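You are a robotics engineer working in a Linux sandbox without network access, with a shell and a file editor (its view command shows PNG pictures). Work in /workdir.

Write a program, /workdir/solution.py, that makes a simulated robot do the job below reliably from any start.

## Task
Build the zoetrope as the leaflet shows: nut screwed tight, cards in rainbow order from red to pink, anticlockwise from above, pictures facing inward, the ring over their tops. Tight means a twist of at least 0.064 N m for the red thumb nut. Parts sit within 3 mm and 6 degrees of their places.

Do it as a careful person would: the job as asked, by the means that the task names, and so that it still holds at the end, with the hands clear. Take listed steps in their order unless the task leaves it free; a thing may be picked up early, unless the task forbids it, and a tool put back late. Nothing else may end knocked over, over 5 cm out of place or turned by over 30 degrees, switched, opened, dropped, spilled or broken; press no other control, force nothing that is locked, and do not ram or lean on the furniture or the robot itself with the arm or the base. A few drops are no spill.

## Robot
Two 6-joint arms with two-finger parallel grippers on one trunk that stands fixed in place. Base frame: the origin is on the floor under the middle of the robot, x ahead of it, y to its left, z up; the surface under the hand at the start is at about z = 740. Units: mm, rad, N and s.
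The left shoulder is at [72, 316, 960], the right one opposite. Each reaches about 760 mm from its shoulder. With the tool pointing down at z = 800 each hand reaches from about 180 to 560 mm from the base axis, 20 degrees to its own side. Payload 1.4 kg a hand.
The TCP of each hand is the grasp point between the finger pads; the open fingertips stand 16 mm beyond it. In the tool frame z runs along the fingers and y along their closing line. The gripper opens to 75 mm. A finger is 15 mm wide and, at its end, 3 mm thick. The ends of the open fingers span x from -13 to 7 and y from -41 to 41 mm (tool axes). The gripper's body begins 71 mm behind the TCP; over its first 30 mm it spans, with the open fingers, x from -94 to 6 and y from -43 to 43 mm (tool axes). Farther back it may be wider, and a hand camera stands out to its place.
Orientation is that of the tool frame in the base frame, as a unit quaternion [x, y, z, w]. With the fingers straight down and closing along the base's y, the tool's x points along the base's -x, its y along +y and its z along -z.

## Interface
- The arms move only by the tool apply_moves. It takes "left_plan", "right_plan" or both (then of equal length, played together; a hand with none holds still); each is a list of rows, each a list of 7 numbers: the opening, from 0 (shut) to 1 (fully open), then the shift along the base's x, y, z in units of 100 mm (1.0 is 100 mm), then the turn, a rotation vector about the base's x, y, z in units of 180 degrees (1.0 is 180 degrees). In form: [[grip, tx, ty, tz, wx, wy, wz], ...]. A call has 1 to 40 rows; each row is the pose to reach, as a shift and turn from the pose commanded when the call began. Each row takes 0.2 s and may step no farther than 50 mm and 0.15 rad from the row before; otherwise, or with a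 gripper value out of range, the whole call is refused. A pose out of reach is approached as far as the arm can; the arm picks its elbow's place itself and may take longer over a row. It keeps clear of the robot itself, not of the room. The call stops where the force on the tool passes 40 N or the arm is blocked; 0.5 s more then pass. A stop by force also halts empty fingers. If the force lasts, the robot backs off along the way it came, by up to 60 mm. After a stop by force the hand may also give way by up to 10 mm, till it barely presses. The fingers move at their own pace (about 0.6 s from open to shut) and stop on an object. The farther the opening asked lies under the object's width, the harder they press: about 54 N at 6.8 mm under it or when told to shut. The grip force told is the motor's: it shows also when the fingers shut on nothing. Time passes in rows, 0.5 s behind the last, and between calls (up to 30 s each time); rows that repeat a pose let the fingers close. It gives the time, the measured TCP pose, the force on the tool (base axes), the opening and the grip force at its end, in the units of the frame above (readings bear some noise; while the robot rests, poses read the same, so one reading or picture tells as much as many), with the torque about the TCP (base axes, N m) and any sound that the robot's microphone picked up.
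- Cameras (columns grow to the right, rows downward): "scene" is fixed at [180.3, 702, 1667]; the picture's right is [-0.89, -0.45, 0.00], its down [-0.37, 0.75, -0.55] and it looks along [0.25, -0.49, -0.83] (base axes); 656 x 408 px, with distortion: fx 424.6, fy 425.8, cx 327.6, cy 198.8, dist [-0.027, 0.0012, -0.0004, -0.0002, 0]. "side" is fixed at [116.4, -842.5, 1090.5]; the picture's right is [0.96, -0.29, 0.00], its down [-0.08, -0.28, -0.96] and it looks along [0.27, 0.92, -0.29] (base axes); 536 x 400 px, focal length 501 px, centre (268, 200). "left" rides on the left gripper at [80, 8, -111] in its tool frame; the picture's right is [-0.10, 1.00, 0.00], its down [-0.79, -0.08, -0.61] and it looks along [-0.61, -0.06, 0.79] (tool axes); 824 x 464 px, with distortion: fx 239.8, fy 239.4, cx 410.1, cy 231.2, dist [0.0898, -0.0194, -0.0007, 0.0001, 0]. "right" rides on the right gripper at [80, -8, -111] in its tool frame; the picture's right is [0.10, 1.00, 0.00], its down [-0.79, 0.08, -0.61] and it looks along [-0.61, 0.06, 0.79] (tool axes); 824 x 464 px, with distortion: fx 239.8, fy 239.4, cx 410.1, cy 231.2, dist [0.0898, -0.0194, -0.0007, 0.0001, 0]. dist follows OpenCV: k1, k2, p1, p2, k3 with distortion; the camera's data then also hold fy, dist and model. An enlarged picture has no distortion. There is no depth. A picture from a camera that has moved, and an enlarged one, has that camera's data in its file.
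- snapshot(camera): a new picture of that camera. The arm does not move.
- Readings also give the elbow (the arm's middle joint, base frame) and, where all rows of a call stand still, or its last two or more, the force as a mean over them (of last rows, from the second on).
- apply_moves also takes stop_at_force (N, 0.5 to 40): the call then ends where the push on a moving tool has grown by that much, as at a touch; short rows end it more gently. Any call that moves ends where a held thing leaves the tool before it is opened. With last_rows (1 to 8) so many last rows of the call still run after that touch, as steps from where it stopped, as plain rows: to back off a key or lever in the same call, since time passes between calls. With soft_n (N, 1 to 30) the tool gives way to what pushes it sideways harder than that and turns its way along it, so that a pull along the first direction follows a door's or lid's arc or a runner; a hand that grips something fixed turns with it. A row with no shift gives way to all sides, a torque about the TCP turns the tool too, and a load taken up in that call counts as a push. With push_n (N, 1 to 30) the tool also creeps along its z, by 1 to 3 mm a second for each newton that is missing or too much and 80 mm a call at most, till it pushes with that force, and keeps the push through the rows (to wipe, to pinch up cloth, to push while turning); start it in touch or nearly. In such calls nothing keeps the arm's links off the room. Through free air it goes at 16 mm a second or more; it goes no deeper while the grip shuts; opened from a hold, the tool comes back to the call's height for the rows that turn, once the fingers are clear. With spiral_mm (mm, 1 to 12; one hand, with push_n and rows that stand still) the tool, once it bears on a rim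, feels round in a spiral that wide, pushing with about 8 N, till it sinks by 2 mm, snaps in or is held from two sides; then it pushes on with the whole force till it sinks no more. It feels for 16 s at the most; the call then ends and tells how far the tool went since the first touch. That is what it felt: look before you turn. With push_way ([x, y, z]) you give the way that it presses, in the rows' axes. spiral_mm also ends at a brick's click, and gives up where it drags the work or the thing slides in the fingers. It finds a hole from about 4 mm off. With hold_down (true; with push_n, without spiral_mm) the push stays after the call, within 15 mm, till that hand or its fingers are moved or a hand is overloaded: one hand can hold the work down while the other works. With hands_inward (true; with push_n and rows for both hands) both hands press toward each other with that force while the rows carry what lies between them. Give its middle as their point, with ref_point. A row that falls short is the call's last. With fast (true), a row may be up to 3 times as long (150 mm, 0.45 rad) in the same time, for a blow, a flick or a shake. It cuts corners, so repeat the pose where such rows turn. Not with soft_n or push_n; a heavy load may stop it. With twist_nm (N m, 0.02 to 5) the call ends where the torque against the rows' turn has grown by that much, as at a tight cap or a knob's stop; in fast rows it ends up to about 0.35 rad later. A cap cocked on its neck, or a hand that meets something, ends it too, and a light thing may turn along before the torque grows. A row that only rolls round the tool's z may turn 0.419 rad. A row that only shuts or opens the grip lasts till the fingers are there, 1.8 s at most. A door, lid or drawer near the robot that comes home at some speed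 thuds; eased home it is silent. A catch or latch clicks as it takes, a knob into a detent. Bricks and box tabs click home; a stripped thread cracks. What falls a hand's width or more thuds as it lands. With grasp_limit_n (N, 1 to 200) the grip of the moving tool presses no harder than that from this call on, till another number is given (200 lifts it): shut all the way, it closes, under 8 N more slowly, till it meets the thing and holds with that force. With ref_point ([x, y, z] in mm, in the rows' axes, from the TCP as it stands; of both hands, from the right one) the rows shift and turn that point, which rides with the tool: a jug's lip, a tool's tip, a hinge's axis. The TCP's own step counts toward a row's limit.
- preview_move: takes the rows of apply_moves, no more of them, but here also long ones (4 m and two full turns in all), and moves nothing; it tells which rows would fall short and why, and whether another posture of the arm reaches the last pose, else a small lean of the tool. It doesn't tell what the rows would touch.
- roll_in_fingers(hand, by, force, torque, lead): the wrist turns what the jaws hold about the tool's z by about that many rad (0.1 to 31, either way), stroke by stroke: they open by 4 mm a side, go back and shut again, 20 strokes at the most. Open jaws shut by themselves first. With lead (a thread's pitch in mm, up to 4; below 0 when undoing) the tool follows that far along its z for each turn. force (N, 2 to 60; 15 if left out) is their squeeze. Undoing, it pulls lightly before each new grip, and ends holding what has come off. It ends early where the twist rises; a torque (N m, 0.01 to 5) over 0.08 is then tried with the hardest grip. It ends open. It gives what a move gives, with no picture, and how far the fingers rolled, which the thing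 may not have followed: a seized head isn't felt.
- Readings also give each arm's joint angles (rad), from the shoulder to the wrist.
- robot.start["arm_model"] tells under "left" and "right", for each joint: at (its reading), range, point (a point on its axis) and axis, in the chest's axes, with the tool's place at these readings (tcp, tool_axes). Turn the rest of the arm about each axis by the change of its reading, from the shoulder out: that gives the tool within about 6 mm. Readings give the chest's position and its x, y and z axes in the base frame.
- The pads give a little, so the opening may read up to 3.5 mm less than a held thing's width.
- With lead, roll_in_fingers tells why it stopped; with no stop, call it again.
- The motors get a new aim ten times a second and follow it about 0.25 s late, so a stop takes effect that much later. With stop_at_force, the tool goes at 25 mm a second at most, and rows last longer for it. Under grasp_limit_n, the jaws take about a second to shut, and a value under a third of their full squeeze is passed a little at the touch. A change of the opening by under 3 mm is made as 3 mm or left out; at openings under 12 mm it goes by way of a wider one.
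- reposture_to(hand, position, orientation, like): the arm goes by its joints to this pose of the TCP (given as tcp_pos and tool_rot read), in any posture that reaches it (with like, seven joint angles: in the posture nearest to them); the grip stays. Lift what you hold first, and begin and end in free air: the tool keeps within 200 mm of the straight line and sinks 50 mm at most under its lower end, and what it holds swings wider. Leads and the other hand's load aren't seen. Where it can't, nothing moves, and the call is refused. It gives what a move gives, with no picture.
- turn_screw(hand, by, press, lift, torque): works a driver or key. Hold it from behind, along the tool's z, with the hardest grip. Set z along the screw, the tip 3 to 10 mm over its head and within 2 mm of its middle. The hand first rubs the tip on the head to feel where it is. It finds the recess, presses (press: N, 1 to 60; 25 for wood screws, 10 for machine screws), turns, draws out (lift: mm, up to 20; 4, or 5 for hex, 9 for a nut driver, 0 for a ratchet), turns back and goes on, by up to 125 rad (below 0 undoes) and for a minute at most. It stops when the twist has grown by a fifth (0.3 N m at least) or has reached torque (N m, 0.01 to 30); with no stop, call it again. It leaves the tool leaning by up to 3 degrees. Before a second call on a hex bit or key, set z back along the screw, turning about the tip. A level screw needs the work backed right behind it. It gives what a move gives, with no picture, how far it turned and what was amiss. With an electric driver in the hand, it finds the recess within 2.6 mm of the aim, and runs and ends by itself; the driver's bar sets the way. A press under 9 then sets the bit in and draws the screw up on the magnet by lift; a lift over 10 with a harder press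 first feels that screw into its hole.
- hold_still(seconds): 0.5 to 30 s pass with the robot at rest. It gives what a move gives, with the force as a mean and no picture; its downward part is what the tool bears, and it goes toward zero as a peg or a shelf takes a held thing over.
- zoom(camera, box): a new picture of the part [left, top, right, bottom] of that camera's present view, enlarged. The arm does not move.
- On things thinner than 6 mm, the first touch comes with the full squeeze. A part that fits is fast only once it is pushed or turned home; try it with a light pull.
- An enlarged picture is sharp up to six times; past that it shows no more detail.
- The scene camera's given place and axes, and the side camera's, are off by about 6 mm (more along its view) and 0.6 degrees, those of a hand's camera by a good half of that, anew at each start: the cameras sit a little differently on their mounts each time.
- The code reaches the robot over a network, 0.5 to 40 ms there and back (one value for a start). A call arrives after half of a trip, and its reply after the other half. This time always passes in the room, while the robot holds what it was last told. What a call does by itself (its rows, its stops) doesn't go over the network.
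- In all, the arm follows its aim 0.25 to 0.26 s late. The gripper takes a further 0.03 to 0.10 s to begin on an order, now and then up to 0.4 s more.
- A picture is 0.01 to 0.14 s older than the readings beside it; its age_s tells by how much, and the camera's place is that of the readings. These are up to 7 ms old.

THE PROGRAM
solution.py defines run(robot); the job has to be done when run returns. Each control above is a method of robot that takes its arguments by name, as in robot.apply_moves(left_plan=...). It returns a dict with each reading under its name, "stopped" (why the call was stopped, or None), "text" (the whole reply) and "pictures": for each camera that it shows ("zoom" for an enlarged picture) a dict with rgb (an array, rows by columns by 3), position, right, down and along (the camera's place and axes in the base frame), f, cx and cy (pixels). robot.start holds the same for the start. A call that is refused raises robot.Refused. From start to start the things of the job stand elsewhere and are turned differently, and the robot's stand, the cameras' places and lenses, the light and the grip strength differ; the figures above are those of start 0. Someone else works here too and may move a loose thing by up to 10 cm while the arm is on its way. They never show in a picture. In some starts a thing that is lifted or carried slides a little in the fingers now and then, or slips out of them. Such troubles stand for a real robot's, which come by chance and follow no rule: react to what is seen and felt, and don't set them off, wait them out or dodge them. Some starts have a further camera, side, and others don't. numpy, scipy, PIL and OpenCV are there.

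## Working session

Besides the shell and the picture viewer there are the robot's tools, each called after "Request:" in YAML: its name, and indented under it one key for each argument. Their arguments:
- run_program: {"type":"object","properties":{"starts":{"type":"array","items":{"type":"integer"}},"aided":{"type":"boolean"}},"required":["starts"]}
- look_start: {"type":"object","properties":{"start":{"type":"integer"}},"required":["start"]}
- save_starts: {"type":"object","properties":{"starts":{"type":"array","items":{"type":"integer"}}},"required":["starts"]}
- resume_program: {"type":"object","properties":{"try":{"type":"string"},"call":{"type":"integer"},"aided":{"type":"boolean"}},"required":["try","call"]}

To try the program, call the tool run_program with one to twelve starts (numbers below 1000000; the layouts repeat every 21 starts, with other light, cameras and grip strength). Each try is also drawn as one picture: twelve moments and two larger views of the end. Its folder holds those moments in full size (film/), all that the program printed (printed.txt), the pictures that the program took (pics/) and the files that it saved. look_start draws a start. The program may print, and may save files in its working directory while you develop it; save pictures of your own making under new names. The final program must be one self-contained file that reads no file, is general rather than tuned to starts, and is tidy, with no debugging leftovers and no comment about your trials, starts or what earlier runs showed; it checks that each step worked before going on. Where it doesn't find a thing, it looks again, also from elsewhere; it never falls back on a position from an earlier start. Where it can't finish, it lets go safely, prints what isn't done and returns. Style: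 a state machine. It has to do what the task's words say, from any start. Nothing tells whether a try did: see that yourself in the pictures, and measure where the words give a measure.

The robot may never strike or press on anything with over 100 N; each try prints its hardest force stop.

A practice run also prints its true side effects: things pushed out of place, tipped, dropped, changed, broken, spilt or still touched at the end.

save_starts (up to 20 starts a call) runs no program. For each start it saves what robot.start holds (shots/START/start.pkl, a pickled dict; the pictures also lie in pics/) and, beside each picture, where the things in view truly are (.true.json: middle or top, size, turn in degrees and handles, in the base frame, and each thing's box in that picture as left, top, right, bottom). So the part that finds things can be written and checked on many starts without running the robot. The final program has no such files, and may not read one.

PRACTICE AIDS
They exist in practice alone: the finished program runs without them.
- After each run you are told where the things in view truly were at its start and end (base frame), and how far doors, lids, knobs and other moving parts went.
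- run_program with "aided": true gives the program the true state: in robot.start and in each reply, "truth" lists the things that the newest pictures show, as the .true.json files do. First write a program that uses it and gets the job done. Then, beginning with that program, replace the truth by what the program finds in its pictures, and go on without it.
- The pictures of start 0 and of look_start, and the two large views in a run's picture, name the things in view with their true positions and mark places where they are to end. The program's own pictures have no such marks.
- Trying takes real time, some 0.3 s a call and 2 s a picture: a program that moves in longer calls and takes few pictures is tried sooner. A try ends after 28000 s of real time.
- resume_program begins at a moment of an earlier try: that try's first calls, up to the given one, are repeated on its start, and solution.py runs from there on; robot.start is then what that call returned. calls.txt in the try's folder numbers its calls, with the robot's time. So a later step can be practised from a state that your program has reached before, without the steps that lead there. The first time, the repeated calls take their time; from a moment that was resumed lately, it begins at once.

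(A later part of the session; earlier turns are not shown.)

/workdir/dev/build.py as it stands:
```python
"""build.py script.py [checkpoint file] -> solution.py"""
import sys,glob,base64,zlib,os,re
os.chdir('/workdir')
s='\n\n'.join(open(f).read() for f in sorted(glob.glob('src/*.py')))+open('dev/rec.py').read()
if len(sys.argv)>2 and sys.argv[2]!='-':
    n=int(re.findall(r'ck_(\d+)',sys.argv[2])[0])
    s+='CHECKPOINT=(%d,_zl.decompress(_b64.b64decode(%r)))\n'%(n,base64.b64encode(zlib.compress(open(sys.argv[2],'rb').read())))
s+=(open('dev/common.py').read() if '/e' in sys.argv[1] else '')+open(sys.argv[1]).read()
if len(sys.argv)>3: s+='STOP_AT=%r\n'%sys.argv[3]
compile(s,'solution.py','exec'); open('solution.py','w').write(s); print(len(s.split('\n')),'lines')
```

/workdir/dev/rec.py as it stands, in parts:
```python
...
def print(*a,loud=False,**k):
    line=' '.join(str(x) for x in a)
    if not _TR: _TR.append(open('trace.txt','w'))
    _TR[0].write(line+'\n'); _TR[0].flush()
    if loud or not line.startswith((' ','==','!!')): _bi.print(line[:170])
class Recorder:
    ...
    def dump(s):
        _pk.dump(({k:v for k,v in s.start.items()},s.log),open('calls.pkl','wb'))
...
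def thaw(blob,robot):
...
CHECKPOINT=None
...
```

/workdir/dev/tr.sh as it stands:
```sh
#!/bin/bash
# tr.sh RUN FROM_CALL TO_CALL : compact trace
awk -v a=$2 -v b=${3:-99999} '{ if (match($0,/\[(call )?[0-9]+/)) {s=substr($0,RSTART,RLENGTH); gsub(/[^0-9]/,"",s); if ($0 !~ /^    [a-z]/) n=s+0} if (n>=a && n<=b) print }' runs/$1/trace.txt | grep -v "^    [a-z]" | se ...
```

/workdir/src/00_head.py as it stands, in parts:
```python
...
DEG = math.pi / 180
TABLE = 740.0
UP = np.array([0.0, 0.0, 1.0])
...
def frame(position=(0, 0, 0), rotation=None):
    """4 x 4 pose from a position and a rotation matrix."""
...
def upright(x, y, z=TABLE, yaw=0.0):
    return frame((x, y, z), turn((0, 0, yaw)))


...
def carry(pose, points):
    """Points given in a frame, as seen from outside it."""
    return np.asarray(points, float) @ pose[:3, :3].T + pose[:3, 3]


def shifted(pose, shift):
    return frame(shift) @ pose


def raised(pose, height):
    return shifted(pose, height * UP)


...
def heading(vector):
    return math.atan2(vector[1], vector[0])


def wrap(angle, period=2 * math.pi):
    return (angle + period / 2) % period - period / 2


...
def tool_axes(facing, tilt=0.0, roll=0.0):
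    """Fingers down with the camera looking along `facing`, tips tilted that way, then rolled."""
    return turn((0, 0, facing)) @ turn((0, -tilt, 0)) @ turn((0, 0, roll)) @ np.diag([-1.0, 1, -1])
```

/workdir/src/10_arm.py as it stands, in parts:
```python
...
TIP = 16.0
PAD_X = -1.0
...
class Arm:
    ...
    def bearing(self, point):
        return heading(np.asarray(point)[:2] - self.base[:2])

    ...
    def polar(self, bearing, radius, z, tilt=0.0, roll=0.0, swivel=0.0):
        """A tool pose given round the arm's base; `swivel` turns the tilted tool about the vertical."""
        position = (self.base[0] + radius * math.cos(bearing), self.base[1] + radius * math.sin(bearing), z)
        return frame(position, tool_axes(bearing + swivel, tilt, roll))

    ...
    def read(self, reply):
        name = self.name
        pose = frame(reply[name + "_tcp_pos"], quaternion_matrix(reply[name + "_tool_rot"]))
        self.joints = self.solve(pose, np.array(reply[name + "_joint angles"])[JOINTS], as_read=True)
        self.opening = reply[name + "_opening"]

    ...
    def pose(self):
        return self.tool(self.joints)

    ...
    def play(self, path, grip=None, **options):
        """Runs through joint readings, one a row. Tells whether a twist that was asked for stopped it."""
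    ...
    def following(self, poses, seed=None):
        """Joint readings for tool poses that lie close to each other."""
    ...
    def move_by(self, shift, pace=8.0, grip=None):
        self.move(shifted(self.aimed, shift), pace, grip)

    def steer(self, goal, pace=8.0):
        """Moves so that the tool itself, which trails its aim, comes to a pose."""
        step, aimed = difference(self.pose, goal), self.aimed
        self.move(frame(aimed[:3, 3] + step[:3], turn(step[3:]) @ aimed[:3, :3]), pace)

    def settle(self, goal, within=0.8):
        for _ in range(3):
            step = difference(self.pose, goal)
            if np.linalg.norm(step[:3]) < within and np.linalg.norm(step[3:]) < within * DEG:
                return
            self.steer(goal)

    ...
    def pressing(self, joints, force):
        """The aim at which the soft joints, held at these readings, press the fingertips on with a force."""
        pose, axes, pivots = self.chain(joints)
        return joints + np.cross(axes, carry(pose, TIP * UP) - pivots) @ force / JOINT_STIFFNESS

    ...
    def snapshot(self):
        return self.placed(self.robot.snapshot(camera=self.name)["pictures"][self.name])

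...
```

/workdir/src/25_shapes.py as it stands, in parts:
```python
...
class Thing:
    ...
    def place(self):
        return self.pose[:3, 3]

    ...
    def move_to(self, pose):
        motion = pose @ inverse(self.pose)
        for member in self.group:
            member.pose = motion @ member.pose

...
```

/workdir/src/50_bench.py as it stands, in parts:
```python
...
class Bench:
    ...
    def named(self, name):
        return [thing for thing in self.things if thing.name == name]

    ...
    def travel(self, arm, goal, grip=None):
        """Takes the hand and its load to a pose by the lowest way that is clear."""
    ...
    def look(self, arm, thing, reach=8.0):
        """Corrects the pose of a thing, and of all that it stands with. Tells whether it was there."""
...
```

Request:
resume_program:
  try: "032_start4"
  call: 310
  aided: true

```text
start 4: the program ran to its end; ended at 573 s after 141 calls; force stops 0; side effects: none; picture: runs/035_start4/film.png
truly, at the start (base frame, mm): spindle stand middle [499.0, 79.0, 797.0], turned -165.0 degrees; brass collar middle [412.0, -41.0, 746.0], turned 136.0 degrees; brass collar middle [380.0, 177.0, 746.0], turned -74.0 degrees; slotted turntable middle [650.0, -125.0, 760.0], turned -89.0 degrees; red picture card middle [406.0, 253.0, 788.0], turned 86.0 degrees; orange picture card middle [595.0, 299.0, 788.0], turned 89.0 degrees; yellow picture card middle [416.0, 385.0, 788.0], turned 86.0 degrees; green picture card middle [598.0, 431.0, 788.0], turned 89.0 degrees; teal picture card middle [594.0, 233.0, 788.0], turned 89.0 degrees; blue picture card middle [421.0, 450.0, 788.0], turned 86.0 degrees; purple picture card middle [597.0, 365.0, 788.0], turned 89.0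 degrees; pink picture card middle [411.0, 319.0, 788.0], turned 86.0 degrees; black rim ring middle [445.0, -344.0, 748.0], turned 65.0 degrees; red thumb nut middle [515.0, -67.0, 747.0], turned 57.0 degrees; card rack middle [415.0, 352.0, 749.0], turned -94.0 degrees; card rack middle [597.0, 332.0, 749.0], turned -91.0 degrees
truly, at the end (base frame, mm): spindle stand middle [373.0, 42.0, 797.0], turned 156.0 degrees; brass collar middle [373.0, 42.0, 838.0], turned -121.0 degrees; slotted turntable middle [373.0, 43.0, 812.0], turned -86.0 degrees; red picture card middle [406.0, 253.0, 788.0], turned 86.0 degrees; orange picture card middle [620.0, 300.0, 787.0], turned 82.0 degrees; yellow picture card middle [416.0, 385.0, 787.0], turned 86.0 degrees; green picture card middle [639.0, 431.0, 787.0], turned 82.0 degrees; teal picture card middle [616.0, 234.0, 787.0], turned 82.0 degrees; blue picture card middle [306.0, 38.0, 838.0], turned -86.0 degrees; purple picture card middle [632.0, 365.0, 788.0], turned 82.0 degrees; pink picture card middle [410.0, 319.0, 788.0], turned 86.0 degrees; black rim ring middle [445.0, -344.0, 748.0], turned 65.0 degrees; red thumb nut middle [373.0, 42.0, 852.0], turned -154.0 degrees; card rack middle [627.0, 332.0, 749.0], turned -98.0 degrees; card rack middle [414.0, 352.0, 749.0], turned -94.0 degrees; leaflet middle [889.0, 234.0, 873.0], turned -92.0 degrees
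4.6   1.   -4.1] dq [ 0.  -0.2  0.4 -0.8 -0.3 -0. ] F [-0.4, -0.1, -0.8] [0.0, -0.01, 0.01] [591.0, 331.0, 749.0, -91.0]
up tip [-23.8   2.1  20.9] dq [ 0.1 -0.3  0.2 -0.1 -0.3 -0.2] F [0.6, 0.3, -1.3] [0.02, -0.04, 0.03] [591.0, 331.0, 749.0, -91.0]
seen True
tilt 22 8 5 rack [602.82 318.14 739.12] G [590.79 317.76 759.05]
over tip [-0.5 -0.9 -0.8] dq [-0.  -0.2  0.2 -0.3 -0.2 -0.3] F [3.6, 1.4, 0.0] [-0.02, 0.03, -0.03] [591.0, 331.0, 749.0, -91.0]
press tip [-2.   1.4 -3.2] dq [-0.   0.4  0.8  2.3  2.  -0.9] F [1.8, -0.7, 8.3] [0.01, -0.12, 0.01] [591.0, 331.0, 749.0, -91.0]
taut tip [12.   7.3 -1.2] dq [-0.  -0.   0.4 -0.7  0.4 -0.1] F [-3.8, -0.2, 2.0] [-0.08, 0.06, -0.01] [593.0, 331.0, 749.0, -91.0]
pull 8 tip [18.8  7.9 -1.7] dq [ 0.   0.1  0.1 -0.6  0.4 -0. ] F [-4.9, -0.1, 4.1] [-0.04, -0.02, 0.02] [599.0, 332.0, 749.0, -92.0]
pull 16 tip [26.7  8.1 -1.7] dq [ 0.1  0.1  0.2 -0.6  0.4  0.1] F [-4.9, 0.2, 4.6] [-0.04, -0.04, -0.02] [607.0, 332.0, 749.0, -94.0]
pull 24 tip [34.5  8.  -1.4] dq [ 0.1  0.3 -0.1 -0.4  0.3  0.2] F [-4.7, 0.1, 3.5] [-0.04, 0.01, -0.03] [614.0, 332.0, 749.0, -96.0]
slack tip [27.   2.1 -1.1] dq [ 0.1 -0.   0.1  0.6 -0.2 -0.5] F [3.2, 0.8, 0.3] [0.05, 0.05, 0.05] [614.0, 332.0, 749.0, -96.0]
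up tip [25.1  1.6 21.6] dq [ 0.  -0.1 -0.1  0.4 -0.4 -0.4] F [4.1, 0.5, -1.3] [0.01, -0.03, -0.01] [614.0, 332.0, 749.0, -96.0]
seen True
tilt 40 8 5 rack [625.61 317.05 738.98] G [613.58 316.53 759.8 ]
over tip [-0.  -0.6 -0.6] dq [-0.   0.1  0.   0.  -0.1 -0.1] F [-0.2, -0.9, 1.6] [-0.02, 0.03, -0.01] [614.0, 332.0, 749.0, -96.0]
press tip [-3.4  1.8 -5.3] dq [ 0.1  0.5  0.5  5.4  2.1 -1.4] F [-0.6, -0.7, 8.2] [0.03, -0.15, 0.05] [614.0, 332.0, 749.0, -96.0]
taut tip [ 1.9  4.2 -3.9] dq [-0.   0.1  0.5  0.8  1.4 -0.6] F [-2.7, -1.2, 3.7] [-0.06, 0.0, -0.05] [614.0, 332.0, 749.0, -96.0]
pull 8 tip [10.5  5.8 -3.6] dq [ 0.   0.1  0.5  1.   1.1 -0.7] F [-3.6, -1.3, 4.4] [-0.04, -0.07, -0.03] [616.0, 332.0, 749.0, -96.0]
pull 16 tip [18.7  6.2 -3.9] dq [ 0.1  0.1  0.4  1.3  1.2 -0.6] F [-3.9, -0.3, 4.7] [-0.05, -0.06, -0.01] [620.0, 332.0, 749.0, -97.0]
pull 24 tip [26.4  5.9 -3.4] dq [ 0.   0.2  0.4  1.1  1.1 -0.6] F [-5.0, 0.2, 4.9] [-0.04, -0.06, -0.02] [627.0, 332.0, 749.0, -98.0]
slack tip [26.   1.3 -1.9] dq [-0.  -0.2  0.3  0.2 -0.4 -0.3] F [0.5, 0.2, -0.4] [-0.02, -0.04, 0.01] [627.0, 332.0, 749.0, -98.0]
up tip [25.   1.2 21. ] dq [ 0.  -0.4  0.2  0.2 -0.3 -0.3] F [2.0, 0.7, -1.3] [0.01, -0.06, 0.04] [627.0, 332.0, 749.0, -98.0]
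```

```bash
cd /workdir && head -32 runs/035_start4/printed.txt | cut -c1-150
```

```text
seen True
tilt 22 6 4 rack [608.5  318.43 738.74] G [596.47 318.02 759.05]
over tip [ 0.2  0.1 -0.2] dq [ 0.1 -0.2  0.5 -0.6 -0.1  0.2] F [0.2, 0.3, 0.8] [-0.01, 0.03, 0.01] [597.0, 332.0, 749.0, -91.0]
press tip [-1.7  1.9 -3. ] dq [ 0.   0.3  0.7  1.6  1.5 -0.6] F [-2.6, -0.9, 6.9] [0.02, -0.12, 0.02] [597.0, 332.0, 749.0, -91.0]
taut tip [-6.8  1.2 -4. ] dq [-0.   0.7  0.5  6.2  1.6 -1.5] F [5.0, 0.4, 7.4] [0.03, -0.16, 0.03] [597.0, 332.0, 749.0, -91.0]
pull 8 tip [-44.5   1.8 -18.2] dq [-0.1  0.3 -0.2  0.7 -0.  -0.6] F [-1.1, 0.5, 1.1] [-0.04, -0.07, 0.05] [597.0, 332.0, 749.0, -91.0]
pull 16 tip [-49.9   2.1 -19.2] dq [-0.1 -0.1  0.1  1.2 -0.  -0.6] F [3.6, 1.9, 0.0] [0.04, 0.04, 0.05] [597.0, 332.0, 749.0, -91.0]
pull 24 tip [-57.2   2.4 -19.4] dq [-0.  -0.2  0.2  1.3 -0.  -0.4] F [3.8, -0.1, -0.8] [0.01, -0.05, 0.06] [597.0, 332.0, 749.0, -91.0]
slack tip [-24.4   1.5  -3.5] dq [-0.  -0.3  0.5 -0.6 -0.6  0.1] F [-1.1, 0.2, -0.7] [0.04, 0.05, -0.03] [597.0, 332.0, 749.0, -91.0]
up tip [-24.1   1.6  20.8] dq [-0.  -0.3  0.2 -0.  -0.6  0.1] F [1.5, 0.0, -0.9] [-0.02, -0.03, -0.02] [597.0, 332.0, 749.0, -91.0]
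seen True
tilt 22 12 7 rack [608.27 317.74 739.3 ] G [596.23 317.32 759.05]
over tip [-0.4  0.1  0.2] dq [ 0.2  0.2 -0.4  0.3  0.1 -0.1] F [-2.4, -0.6, 1.5] [0.02, 0.0, 0.03] [597.0, 332.0, 749.0, -91.0]
press tip [-4.   2.7 -4.5] dq [ 0.1  0.9  0.3  4.4  3.2 -1.1] F [2.1, -0.5, 11.6] [0.02, -0.13, 0.02] [597.0, 332.0, 749.0, -91.0]
taut tip [-46.8   3.5 -21.1] dq [ 0.1  0.7  0.2  5.1  1.8 -1.6] F [4.6, 0.4, 8.8] [0.03, -0.19, 0.06] [594.0, 332.0, 749.0, -91.0]
pull 8 tip [-48.5   4.4 -21.2] dq [ 0.1  0.5  0.4  6.4  1.7 -1.6] F [7.0, 0.8, 4.8] [0.0, -0.1, 0.03] [594.0, 332.0, 749.0, -91.0]
pull 16 tip [-54.1   5.1 -20.9] dq [ 0.   0.2  0.9  6.4  1.3 -1.9] F [4.9, 0.9, 4.8] [-0.03, -0.24, 0.04] [594.0, 332.0, 749.0, -91.0]
pull 24 tip [-61.3   5.9 -21. ] dq [-0.   0.2  0.9  6.6  1.1 -1.7] F [6.7, -0.2, 5.0] [0.07, -0.21, 0.04] [594.0, 332.0, 749.0, -91.0]
slack tip [-25.2   1.4  -4.3] dq [ 0.1 -0.2 -0.1 -0.  -0.2  0. ] F [3.5, 0.9, -1.1] [-0.02, 0.03, 0.01] [594.0, 332.0, 749.0, -91.0]
up tip [-23.9   1.2  21.2] dq [ 0.1 -0.3  0.2 -0.1 -0.2  0.1] F [0.0, 0.1, -1.5] [0.01, 0.0, 0.01] [594.0, 332.0, 749.0, -91.0]
seen True
tilt 40 8 5 rack [605.87 318.14 738.99] G [593.84 317.75 759.8 ]
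over tip [ 0.6  0.8 -0.5] dq [ 0.2 -0.1  0.5 -0.7 -0.1  0.1] F [-1.7, -0.4, 1.3] [0.01, -0.04, 0.02] [594.0, 332.0, 749.0, -91.0]
press tip [-3.   1.3 -5.1] dq [-0.   0.6  0.3  5.6  2.  -1.3] F [1.9, 1.1, 7.8] [0.01, -0.08, -0.04] [594.0, 332.0, 749.0, -91.0]
taut tip [-7.   1.2 -7.4] dq [ 0.   0.8  0.5 10.2  1.9 -2.4] F [4.0, -0.4, 9.3] [0.07, -0.19, 0.04] [594.0, 332.0, 749.0, -91.0]
pull 8 tip [-14.4   1.   -7.5] dq [-0.1  0.8  0.5 10.4  1.6 -2.5] F [4.0, 0.2, 9.7] [0.06, -0.22, 0.02] [590.0, 331.0, 749.0, -91.0]
pull 16 tip [-43.2   0.3 -23.2] dq [-0.1  0.6 -0.1  5.8  0.9 -1.8] F [-0.2, 0.2, 7.7] [0.11, -0.19, 0.1] [591.0, 331.0, 749.0, -91.0]
pull 24 tip [-48.9   1.5 -23.3] dq [-0.   0.3  0.2  6.3  0.8 -1.6] F [6.1, 0.0, 2.8] [0.03, -0.12, 0.04] [591.0, 331.0, 749.0, -91.0]
slack tip [-24.6   1.   -4.1] dq [ 0.  -0.2  0.4 -0.8 -0.3 -0. ] F [-0.4, -0.1, -0.8] [0.0, -0.01, 0.01] [591.0, 331.0, 749.0, -91.0]
up tip [-23.8   2.1  20.9] dq [ 0.1 -0.3  0.2 -0.1 -0.3 -0.2] F [0.6, 0.3, -1.3] [0.02, -0.04, 0.03] [591.0, 331.0, 749.0, -91.0]
seen True
tilt 22 8 5 rack [602.82 318.14 739.12] G [590.79 317.76 759.05]
```

```bash
cd /workdir && cat > dev/x3.py <<'E'

def run(robot):
    global JOINT_STIFFNESS
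    JOINT_STIFFNESS=np.array([400,400,400,10,10,10])*1000.
    robot=Recorder(robot,CHECKPOINT[0]); job=thaw(CHECKPOINT[1],robot); H=job.hands
    rack=max(H.named('rack'),key=lambda r:r.place[0]); arm=H.arms[0]
    def truth():
        arm.snapshot(); r=[t for t in robot.truth if 'rack' in t['name']]
        return max((t['centre'][:2]+[t['yaw']] for t in r),key=lambda p:p[0]) if r else None
    def tell(tag,G):
        rep=robot.hold_still(seconds=0.5); arm.read(rep)
        print(tag,'tip',(carry(arm.pose,edge)-G).round(1),'dq',((arm.aim-arm.joints)/DEG).round(1),'F',rep['left_wrist_force'],truth())
    try:
        for tilt,N,P,op in ((22,6,3,26),(22,10,4,26),(40,8,4,18),(30,6,2,24)):
            facing=arm.bearing(rack.place); facing+=wrap(heading(rack.pose[:3,1])-facing,math.pi)
            H.travel(arm,arm.polar(arm.bearing(rack.place),430,900,20*DEG)); print('seen',H.look(arm,rack,14.0))
            inset=max(10,29-op*math.cos(tilt*DEG))
            spot=carry(upright(*rack.place[:2],TABLE,facing),(-inset,0,18))
            R=tool_axes(facing,tilt*DEG,90*DEG); edge=np.array([PAD_X,op/2*np.sign(R[2,1]),TIP])
            tool=frame(spot-R@edge,R); G=spot
            H.travel(arm,raised(tool,26),op); print('tilt',tilt,N,P,'inset',inset,'rack',rack.place,'G',G)
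            arm.steer(raised(tool,3)); arm.settle(raised(tool,0),1.5); tell('over',G)
            q=arm.following([raised(tool,-2)])[0]
            arm.play([arm.pressing(q,np.array([0,0,-N*k])) for k in (.25,.5,.75,1)]); tell('press',G)
            F=np.array([-P,0,-N])
            arm.play([arm.pressing(q,F*(k,1,1)) for k in (.25,.5,.75,1)]); tell('taut',G)
            for p in (7,14):
                q=arm.following([shifted(tool,(-p,0,-2))],q)[0]
                arm.play([arm.pressing(q,F)]*2); tell('pull %d'%p,G)
            arm.play([arm.pressing(q,F*(k,1,1)) for k in (.75,.5,.25,0)]+[arm.pressing(q,F*(0,1,k)) for k in (.75,.5,.25,0)]); tell('slack',G)
            arm.move_by(25*UP); tell('up',G)
            rack.move_to(shifted(rack.pose,(-7,0,0)))
    finally: robot.dump()
E
python3 dev/build.py dev/x3.py runs/032_start4/ck_0310.pkl
```

```text
2211 lines
```

Request:
resume_program:
  try: "032_start4"
  call: 310
  aided: true

```text
start 4: the program ran to its end; ended at 537 s after 100 calls; force stops 0; side effects: none; picture: runs/036_start4/film.png
truly, at the start (base frame, mm): spindle stand middle [499.0, 79.0, 797.0], turned -165.0 degrees; brass collar middle [412.0, -41.0, 746.0], turned 136.0 degrees; brass collar middle [380.0, 177.0, 746.0], turned -74.0 degrees; slotted turntable middle [650.0, -125.0, 760.0], turned -89.0 degrees; red picture card middle [406.0, 253.0, 788.0], turned 86.0 degrees; orange picture card middle [595.0, 299.0, 788.0], turned 89.0 degrees; yellow picture card middle [416.0, 385.0, 788.0], turned 86.0 degrees; green picture card middle [598.0, 431.0, 788.0], turned 89.0 degrees; teal picture card middle [594.0, 233.0, 788.0], turned 89.0 degrees; blue picture card middle [421.0, 450.0, 788.0],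 turned 86.0 degrees; purple picture card middle [597.0, 365.0, 788.0], turned 89.0 degrees; pink picture card middle [411.0, 319.0, 788.0], turned 86.0 degrees; black rim ring middle [445.0, -344.0, 748.0], turned 65.0 degrees; red thumb nut middle [515.0, -67.0, 747.0], turned 57.0 degrees; card rack middle [415.0, 352.0, 749.0], turned -94.0 degrees; card rack middle [597.0, 332.0, 749.0], turned -91.0 degrees
truly, at the end (base frame, mm): spindle stand middle [373.0, 42.0, 797.0], turned 156.0 degrees; brass collar middle [373.0, 42.0, 838.0], turned -121.0 degrees; slotted turntable middle [373.0, 43.0, 812.0], turned -86.0 degrees; red picture card middle [406.0, 253.0, 788.0], turned 86.0 degrees; orange picture card middle [593.0, 299.0, 787.0], turned 89.0 degrees; yellow picture card middle [416.0, 385.0, 787.0], turned 86.0 degrees; green picture card middle [596.0, 430.0, 787.0], turned 89.0 degrees; teal picture card middle [592.0, 233.0, 787.0], turned 89.0 degrees; blue picture card middle [306.0, 38.0, 838.0], turned -86.0 degrees; purple picture card middle [595.0, 364.0, 787.0], turned 89.0 degrees; pink picture card middle [410.0, 319.0, 788.0], turned 86.0 degrees; black rim ring middle [445.0, -344.0, 748.0], turned 65.0 degrees; red thumb nut middle [373.0, 42.0, 852.0], turned -154.0 degrees; card rack middle [594.0, 332.0, 749.0], turned -91.0 degrees; card rack middle [414.0, 352.0, 749.0], turned -94.0 degrees; leaflet middle [889.0, 234.0, 873.0], turned -92.0 degrees
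 [-0.1, 0.4, -2.0] [596.0, 332.0, -91.0]
seen True
tilt 22 10 4 inset 10 rack [607.24 317.94 739.07] G [597.25 318.43 758.  ]
over tip [-0.  -0.3 -0.5] dq [ 0.1 -0.2  0.7 -0.8  0.1  0.1] F [-2.9, -0.6, 1.2] [596.0, 332.0, -91.0]
press tip [-2.6  1.2 -3.9] dq [ 0.   0.6  0.5  3.6  3.  -0.8] F [2.4, 0.4, 10.1] [596.0, 332.0, -91.0]
taut tip [-7.2  1.1 -4.8] dq [-0.1  0.9  0.7  7.6  2.8 -1.9] F [5.0, 0.5, 9.8] [596.0, 332.0, -91.0]
pull 7 tip [-12.3   2.   -5. ] dq [-0.1  0.8  0.6  8.3  2.7 -2.2] F [5.1, -0.5, 9.1] [595.0, 332.0, -91.0]
pull 14 tip [-18.9   2.   -5. ] dq [-0.1  0.7  1.   7.8  2.5 -2.3] F [4.1, -0.1, 9.7] [595.0, 332.0, -91.0]
slack tip [-12.3   0.1  -1.3] dq [ 0.  -0.   0.   0.4  0.1 -0.4] F [-3.4, 0.6, 1.0] [595.0, 332.0, -91.0]
up tip [-14.3  -0.5  21.3] dq [-0.  -0.2 -0.1  0.1  0.  -0.4] F [0.3, -0.6, -2.4] [595.0, 332.0, -91.0]
seen True
tilt 40 8 4 inset 15.211200023858396 rack [606.33 317.71 739.18] G [591.14 318.48 758.  ]
over tip [-0.  -0.  -0.3] dq [ 0.   0.1  0.2 -0.4 -0.3 -0.2] F [-0.2, -0.5, 1.7] [595.0, 332.0, -91.0]
press tip [-3.4  1.8 -5.2] dq [ 0.   0.6  0.3  5.3  2.  -1.2] F [-1.7, -0.6, 8.3] [595.0, 332.0, -91.0]
taut tip [-5.9  1.9 -6.9] dq [ 0.1  0.7  0.9  8.5  2.  -2.1] F [2.0, 0.7, 9.8] [595.0, 332.0, -91.0]
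pull 7 tip [-16.    1.9 -11.4] dq [ 0.   0.5  1.   7.7  1.6 -2. ] F [1.7, -0.4, 9.1] [595.0, 332.0, -91.0]
pull 14 tip [-21.8   2.4 -10.9] dq [ 0.   0.4  1.   8.1  1.5 -2. ] F [5.9, 0.3, 6.1] [595.0, 332.0, -91.0]
slack tip [-14.4   0.8  -3.3] dq [-0.1 -0.1  0.3 -0.9 -0.5 -0.4] F [0.5, 0.6, -1.7] [595.0, 332.0, -91.0]
up tip [-14.1   0.7  21.1] dq [-0.  -0.2  0.1 -0.  -0.2 -0.3] F [1.9, 2.0, -1.6] [595.0, 332.0, -91.0]
seen True
tilt 30 6 2 inset 10 rack [606.22 318.23 738.88] G [596.23 318.74 758.  ]
over tip [-0.4  0.2  0.1] dq [-0.   0.1  0.2 -0.4 -0.4 -0.4] F [-1.7, -1.2, 0.3] [595.0, 332.0, -91.0]
press tip [-1.7  0.9 -3.6] dq [-0.   0.4  0.3  3.   1.5 -0.8] F [-0.8, -0.3, 8.5] [595.0, 332.0, -91.0]
taut tip [-2.9  0.8 -4.6] dq [-0.   0.4  0.5  5.2  1.7 -1.2] F [1.9, 0.0, 7.7] [595.0, 332.0, -91.0]
pull 7 tip [-8.7  1.  -4.5] dq [-0.   0.2  0.7  5.2  1.6 -1.3] F [1.4, 0.3, 6.3] [594.0, 332.0, -91.0]
pull 14 tip [-14.5   1.1  -4.4] dq [-0.1  0.1  0.8  5.4  1.4 -1.4] F [4.3, 0.1, 4.8] [594.0, 332.0, -91.0]
slack tip [-11.9   0.1  -1.4] dq [-0.1 -0.1  0.4 -0.1 -0.2 -0.4] F [-1.6, 0.0, 0.2] [594.0, 332.0, -91.0]
up tip [-13.2   0.2  21.6] dq [-0.1 -0.3  0.2  0.  -0.2 -0.4] F [1.8, 0.9, -0.8] [594.0, 332.0, -91.0]
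```

```bash
cd /workdir && head -22 runs/036_start4/printed.txt | cut -c1-150
```

```text
seen True
tilt 22 6 3 inset 10 rack [608.53 318.05 738.56] G [598.54 318.54 758.  ]
over tip [0.3 0.1 0.6] dq [ 0.  -0.   0.4 -0.5 -0.3 -0.3] F [-0.6, -0.1, 1.5] [597.0, 332.0, -91.0]
press tip [-1.8  2.2 -3. ] dq [ 0.1  0.4  0.4  1.9  1.6 -0.7] F [0.4, 0.3, 7.7] [597.0, 332.0, -91.0]
taut tip [-4.4  1.  -3.6] dq [ 0.   0.6  0.4  5.4  1.9 -1.3] F [1.6, 0.3, 6.5] [597.0, 332.0, -91.0]
pull 7 tip [-10.2   1.1  -3.8] dq [ 0.   0.5  0.5  5.8  1.8 -1.3] F [3.9, 0.6, 5.3] [597.0, 332.0, -91.0]
pull 14 tip [-17.2   1.4  -3.7] dq [-0.   0.5  0.3  5.8  1.6 -1.5] F [5.6, 0.3, 6.0] [596.0, 332.0, -91.0]
slack tip [-13.1   0.   -1.1] dq [ 0.1 -0.1  0.3 -0.3  0.3 -0.2] F [-2.4, -0.7, 1.2] [596.0, 332.0, -91.0]
up tip [-14.4  -0.1  20.6] dq [ 0.  -0.4  0.2 -0.2  0.1 -0.2] F [-0.1, 0.4, -2.0] [596.0, 332.0, -91.0]
seen True
tilt 22 10 4 inset 10 rack [607.24 317.94 739.07] G [597.25 318.43 758.  ]
over tip [-0.  -0.3 -0.5] dq [ 0.1 -0.2  0.7 -0.8  0.1  0.1] F [-2.9, -0.6, 1.2] [596.0, 332.0, -91.0]
press tip [-2.6  1.2 -3.9] dq [ 0.   0.6  0.5  3.6  3.  -0.8] F [2.4, 0.4, 10.1] [596.0, 332.0, -91.0]
taut tip [-7.2  1.1 -4.8] dq [-0.1  0.9  0.7  7.6  2.8 -1.9] F [5.0, 0.5, 9.8] [596.0, 332.0, -91.0]
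pull 7 tip [-12.3   2.   -5. ] dq [-0.1  0.8  0.6  8.3  2.7 -2.2] F [5.1, -0.5, 9.1] [595.0, 332.0, -91.0]
pull 14 tip [-18.9   2.   -5. ] dq [-0.1  0.7  1.   7.8  2.5 -2.3] F [4.1, -0.1, 9.7] [595.0, 332.0, -91.0]
slack tip [-12.3   0.1  -1.3] dq [ 0.  -0.   0.   0.4  0.1 -0.4] F [-3.4, 0.6, 1.0] [595.0, 332.0, -91.0]
up tip [-14.3  -0.5  21.3] dq [-0.  -0.2 -0.1  0.1  0.  -0.4] F [0.3, -0.6, -2.4] [595.0, 332.0, -91.0]
seen True
tilt 40 8 4 inset 15.211200023858396 rack [606.33 317.71 739.18] G [591.14 318.48 758.  ]
over tip [-0.  -0.  -0.3] dq [ 0.   0.1  0.2 -0.4 -0.3 -0.2] F [-0.2, -0.5, 1.7] [595.0, 332.0, -91.0]
press tip [-3.4  1.8 -5.2] dq [ 0.   0.6  0.3  5.3  2.  -1.2] F [-1.7, -0.6, 8.3] [595.0, 332.0, -91.0]
```

```bash
cd /workdir
cat runs/032_start8/printed.txt | cut -c1-110; dev/tr.sh 032_start8 0 | awk '/yellow card/{f=1} f' | head -120
```

```text
insert_card: the yellow card does not go into its slot
insert_card: the yellow card does not go into its slot
insert_card: the yellow card does not go into its slot
insert_card: the yellow card does not go into its slot
insert_card: the yellow card does not go into its slot
insert_card: the yellow card does not go into its slot
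Not done: the step 'insert_card' and those after it.
 [406 t=542] pick(left, yellow card, tilt0)
 [408] look_at_card card [1.07 0.94 -0.61] [0.07 0.03 0.88] 1.00 at [373.37 382.56 744.39]
 [413] look_at_load card [0.47 -0.27 0.] [-0.14 -0.44 0.02] 0.88 at [372.46 382.66 767.41]
 [415] look turntable [1.25 0.25 -0.1] [0.05 -0.14 -0.] 0.86 at [371.84 62.12 793.77]
 [415] slots 1.00 at [371.93 61.78 793.38] yaw -55.4
 [416] look_at_load card [-3.74 0.24 0.] [-0.05 0.66 -0.05] 0.97 at [456.26 117.04 830.32]
 [417 t=558] enter_slot(left, yellow card, 0)
 [419] look_at_load card [0.53 -0.36 0.] [-0.31 -0.01 0.07] 0.83 at [428.1 98.2 816.92]
 [420] look turntable [-0.01 -0.41 0.3] [0.05 -0.07 -0.] 0.84 at [371.59 61.55 793.68]
 [420] slots 1.00 at [371.66 61.23 793.33] yaw -55.5
 [422] look_at_load card [-0.09 0.34 -0.] [0.27 0.1 -0.18] 0.97 at [428.83 97.19 818.28]
 [423] look turntable [-0.21 0.15 0.16] [0.02 -0.05 -0.] 0.84 at [371.66 61.49 793.49]
 [423] slots 1.00 at [371.76 61.15 793.12] yaw -55.5
 [425] look_at_load card [-0.03 -0.53 0.] [-0.41 0.03 0.1] 0.76 at [427.96 96.96 816.53]
 [426] look turntable [-0.44 0.31 0.32] [0.01 -0.03 0.] 0.82 at [371.77 61.68 793.45]
 [426] slots 1.00 at [371.86 61.39 793.1] yaw -55.5
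 [430] look turntable [-1.34 -0.55 -1.11] [-0.36 0.08 -0.] 0.76 at [370.64 62.19 792.]
 [430] slots 0.93 at [370.06 62.1 791.84] yaw -54.6
 [430] enter_slot -> 0.0 lag [-0.3 0.43 6.93]
 [431 t=568] enter_slot(left, yellow card, 0)
 [433] look_at_load card [-0.47 0.52 -0.] [0.36 0.09 -0.14] 0.96 at [426.04 98.23 817.49]
 [434] look turntable [0.51 2.2 1.48] [-0.03 -0.13 -0.] 0.85 at [372.15 62.96 793.32]
 [434] slots 1.00 at [372.25 62.68 792.98] yaw -54.3
 [436] look_at_load card [0.04 -0.48 0.] [-0.37 0.05 0.08] 0.78 at [427.45 98.61 815.87]
 [437] look turntable [-0.4 -0.48 1.16] [-0.49 -0.11 0.] 0.82 at [371.63 62.73 794.15]
 [437] slots 1.00 at [371.81 62.25 793.24] yaw -54.3
 [439] look_at_load card [0.07 0.04 0.] [0.01 -0.13 0.12] 0.83 at [427.74 99.31 815.78]
 [440] look turntable [-0.63 0.98 1.] [-0.51 -0.09 -0.] 0.84 at [372.24 63.34 794.25]
 [440] slots 1.00 at [372.37 62.97 793.47] yaw -54.3
 [442] look_at_load card [0.53 0.45 -0.] [0.42 -0.16 -0.12] 0.97 at [427.91 101.59 814.1]
 [443] look turntable [0.48 -0.01 0.42] [0.03 -0.12 -0.] 0.84 at [372.64 62.58 793.89]
 [443] slots 1.00 at [372.68 62.39 793.62] yaw -54.0
 [447] look turntable [-0.84 -1.29 -1.19] [-0.38 0.09 0.] 0.73 at [371.14 62.31 792.43]
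 [447] slots 0.99 at [370.6 62.15 792.23] yaw -53.6
 [447] enter_slot -> 0.0 lag [-1.09 0.97 6.67]
 [448 t=579] enter_slot(left, yellow card, 0.7)
 [450] look_at_load card [-0.62 -0.52 0.] [-0.45 0.18 0.08] 0.80 at [426.38 99.72 817.1]
 [451] look turntable [0.19 1.27 1.45] [-0.14 -0.21 -0.] 0.87 at [371.74 62.75 793.68]
 [451] slots 1.00 at [371.86 62.43 793.29] yaw -54.6
 [453] look_at_load card [-0.03 0.01 -0.] [0.08 -0.15 0.04] 0.67 at [425.98 98.87 815.86]
 [454] look turntable [-0.29 -0.21 0.65] [-0.55 -0.09 0.] 0.84 at [371.52 62.54 793.94]
 [454] slots 1.00 at [371.67 62.27 793.36] yaw -54.6
 [456] look_at_load card [0.05 -0.03 0.] [-0.1 0.03 0.08] 0.79 at [427.74 98.65 816.57]
 [457] look turntable [-0.57 1.02 0.38] [-0.26 -0.21 -0.] 0.85 at [372.17 63.32 793.75]
 [457] slots 1.00 at [372.27 62.99 793.22] yaw -54.7
 [459] look_at_load card [0.01 0.03 0.] [0.02 -0.04 0.04] 0.72 at [427.48 98.74 816.13]
 [460] look turntable [-0.49 -0.15 1.32] [-0.58 -0.11 -0.] 0.85 at [371.86 63.31 794.54]
 [460] slots 1.00 at [372.01 62.91 793.7] yaw -54.5
 [464] look turntable [-1.21 0.06 -1.21] [-0.47 0.04 -0.] 0.81 at [371.35 63.93 792.49]
 [464] slots 0.99 at [371.51 63.65 791.51] yaw -51.2
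 [464] enter_slot -> 0.0 lag [-3.35 1.06 9.96]
 [465 t=590] enter_slot(left, yellow card, -0.7)
 [467] look_at_load card [0.64 0.09 0.] [0.13 -0.3 0.12] 0.79 at [424.73 105. 814.03]
 [468] look turntable [1.06 0.32 2.23] [-0.02 -0.12 -0.] 0.86 at [372.42 63.02 793.73]
 [468] slots 1.00 at [372.49 62.67 793.37] yaw -49.8
 [472] look turntable [-0.94 -1.61 -1.06] [-0.46 0.2 0.] 0.84 at [370.66 62.34 792.31]
 [472] slots 0.99 at [370.3 62.08 791.93] yaw -49.6
 [472] enter_slot -> 0.0 lag [-0.94 0.37 6.83]
 [473 t=599] enter_slot(left, yellow card, 1.4)
 [475] look_at_load card [-0.61 0.5 -0.] [0.36 0.05 -0.17] 0.89 at [422.95 102.13 816.34]
 [476] look turntable [0.44 2.12 2.67] [-0.53 -0.16 -0.] 0.87 at [372.2 63.12 794.59]
 [476] slots 1.00 at [372.43 62.73 793.76] yaw -50.3
 [478] look_at_load card [0.53 0.04 -0.] [0.11 -0.11 -0.11] 0.92 at [422.49 103. 816.28]
 [479] look turntable [-0.75 0.31 0.71] [-0.48 -0.12 -0.] 0.84 at [372.19 63.5 794.47]
 [479] slots 0.97 at [372.36 63.1 793.65] yaw -50.3
 [481] look_at_load card [0.72 -0.02 -0.] [0.01 -0.08 -0.03] 0.93 at [423.15 103.44 816.28]
 [482] look turntable [-0.1 0.46 0.71] [-0.47 -0.14 -0.] 0.82 at [372.64 63.47 794.35]
 [482] slots 0.97 at [372.83 63.05 793.54] yaw -50.4
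 [484] look_at_load card [-1.19 -0.65 0.] [-0.61 0.36 0.07] 0.77 at [426.81 102.79 816.23]
 [485] look turntable [-0.77 0.42 0.48] [-0.46 -0.15 -0.] 0.85 at [372.66 63.92 794.03]
 [485] slots 1.00 at [372.87 63.52 793.27] yaw -51.6
 [489] look turntable [-0.75 -1.99 -1.52] [-0.38 0.12 0.] 0.70 at [370.84 62.88 791.74]
 [489] slots 0.97 at [370.31 62.92 791.71] yaw -51.4
 [489] enter_slot -> 0.0 lag [0.01 -1.65 7.28]
 [490 t=610] enter_slot(left, yellow card, -1.4)
 [492] look_at_load card [0.49 0.04 0.] [0.02 -0.23 0.14] 0.87 at [426.18 103.73 816.02]
 [493] look turntable [1.08 2.25 1.85] [0.01 -0.12 -0.] 0.84 at [372.75 63.48 793.56]
 [493] slots 1.00 at [372.81 63.14 793.18] yaw -51.6
 [495] look_at_load card [0.07 0.12 -0.] [0.14 -0.11 -0.] 0.90 at [426.11 103.71 815.63]
 [496] look turntable [-0.09 -0.43 0.69] [-0.01 -0.08 -0.] 0.84 at [372.42 62.94 793.87]
 [496] slots 1.00 at [372.52 62.57 793.47] yaw -51.6
 [500] look turntable [-1.04 -0.99 -1.15] [-0.45 0.14 0.] 0.76 at [371.1 62.77 792.32]
 [500] slots 0.94 at [370.68 62.63 792.14] yaw -51.1
 [500] enter_slot -> 0.0 lag [-0.46 0.52 6.8]
!! TROUBLE at call 501
insert_card: the yellow card does not go into its slot
 [504] look turntable [0.28 1.3 1.59] [-0.08 -0.13 -0.] 0.81 at [371.87 63.23 793.73]
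 [504] slots 1.00 at [371.95 62.83 793.32] yaw -52.1
 [505] look_at_load card [-0.4 0.36 -0.] [0.27 0.13 -0.17] 0.97 at [452.69 126.37 826.99]
 [506 t=622] enter_slot(left, yellow card, 0)
 [508] look_at_load card [0.55 -0.57 0.] [-0.42 -0.03 0.07] 0.85 at [425.5 102.95 818.02]
 [509] look turntable [0.25 0.09 0.7] [0.05 -0.11 -0.] 0.82 at [372.17 62.69 794.02]
 [509] slots 1.00 at [372.26 62.32 793.65] yaw -52.0
 [511] look_at_load card [-0.01 0.04 0.] [-0.02 -0.15 0.15] 0.83 at [426.49 101.98 817.58]
 [512] look turntable [-0.44 0.29 0.01] [0.02 -0.06 -0.] 0.85 at [372.21 62.85 793.66]
 [512] slots 1.00 at [372.34 62.5 793.28] yaw -52.0
 [516] look turntable [-1.11 -1.42 -1.14] [-0.37 0.15 0.] 0.79 at [370.53 62.5 792.14]
 [516] slots 0.94 at [370.05 62.47 792.09] yaw -51.7
 [516] enter_slot -> 0.0 lag [-0.06 -0.49 7.]
 [517 t=631] enter_slot(left, yellow card, 0)
 [519] look_at_load card [-0.43 0.6 -0.] [0.44 0.09 -0.22] 0.88 at [424.48 100. 816.7]
 [520] look turntable [0.9 1.86 2.18] [-0.58 -0.21 -0.] 0.87 at [372.06 62.92 794.27]
 [520] slots 0.97 at [372.21 62.61 793.62] yaw -50.9
 [522] look_at_load card [0. 0.02 -0.] [0.01 -0.01 -0.04] 0.89 at [425.09 101.82 816.73]
 [523] look turntable [-0.89 1.24 0.47] [-0.5 -0.13 -0.] 0.87 at [372.61 64.08 794.09]
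 [523] slots 1.00 at [372.8 63.68 793.26] yaw -50.5
 [525] look_at_load card [0.02 -0. -0.] [-0.01 -0.02 -0.04] 0.94 at [425.04 102.36 816.46]
 [526] look turntable [-0.53 0.37 0.52] [-0.52 -0.11 -0.] 0.87 at [372.75 64.33 793.78]
 [526] slots 1.00 at [372.92 63.92 792.99] yaw -50.3
 [528] look_at_load card [0.18 0.07 -0.] [0.07 -0.07 0.02] 0.87 at [425. 103.09 816.54]
 [529] look turntable [-0.59 0.33 0.88] [-0.51 -0.09 -0.] 0.87 at [372.8 64.58 793.87]
 [529] slots 0.99 at [373.01 64.22 793.18] yaw -50.0
 [533] look turntable [-1.22 -0.91 -0.96] [-0.41 0.06 -0.] 0.78 at [371.52 64.57 792.22]
 [533] slots 0.97 at [371.58 64.45 791.31] yaw -46.4
 [533] enter_slot -> 0.0 lag [-3.7 -0.52 10.74]
 [534 t=642] enter_slot(left, yellow card, 0.7)
 [536] look_at_load card [0.48 -0.42 0.] [-0.32 -0.03 0.05] 0.86 at [421.56 109.21 814.93]
 [537] look turntable [1.62 -0.2 2.21] [-0.08 -0.15 -0.] 0.87 at [372.55 63.14 793.52]
 [537] slots 1.00 at [372.64 62.8 793.16] yaw -44.9
 [539] look_at_load card [0.05 0.35 -0.] [0.29 -0.16 -0.] 0.95 at [421.3 107.5 816.01]
```

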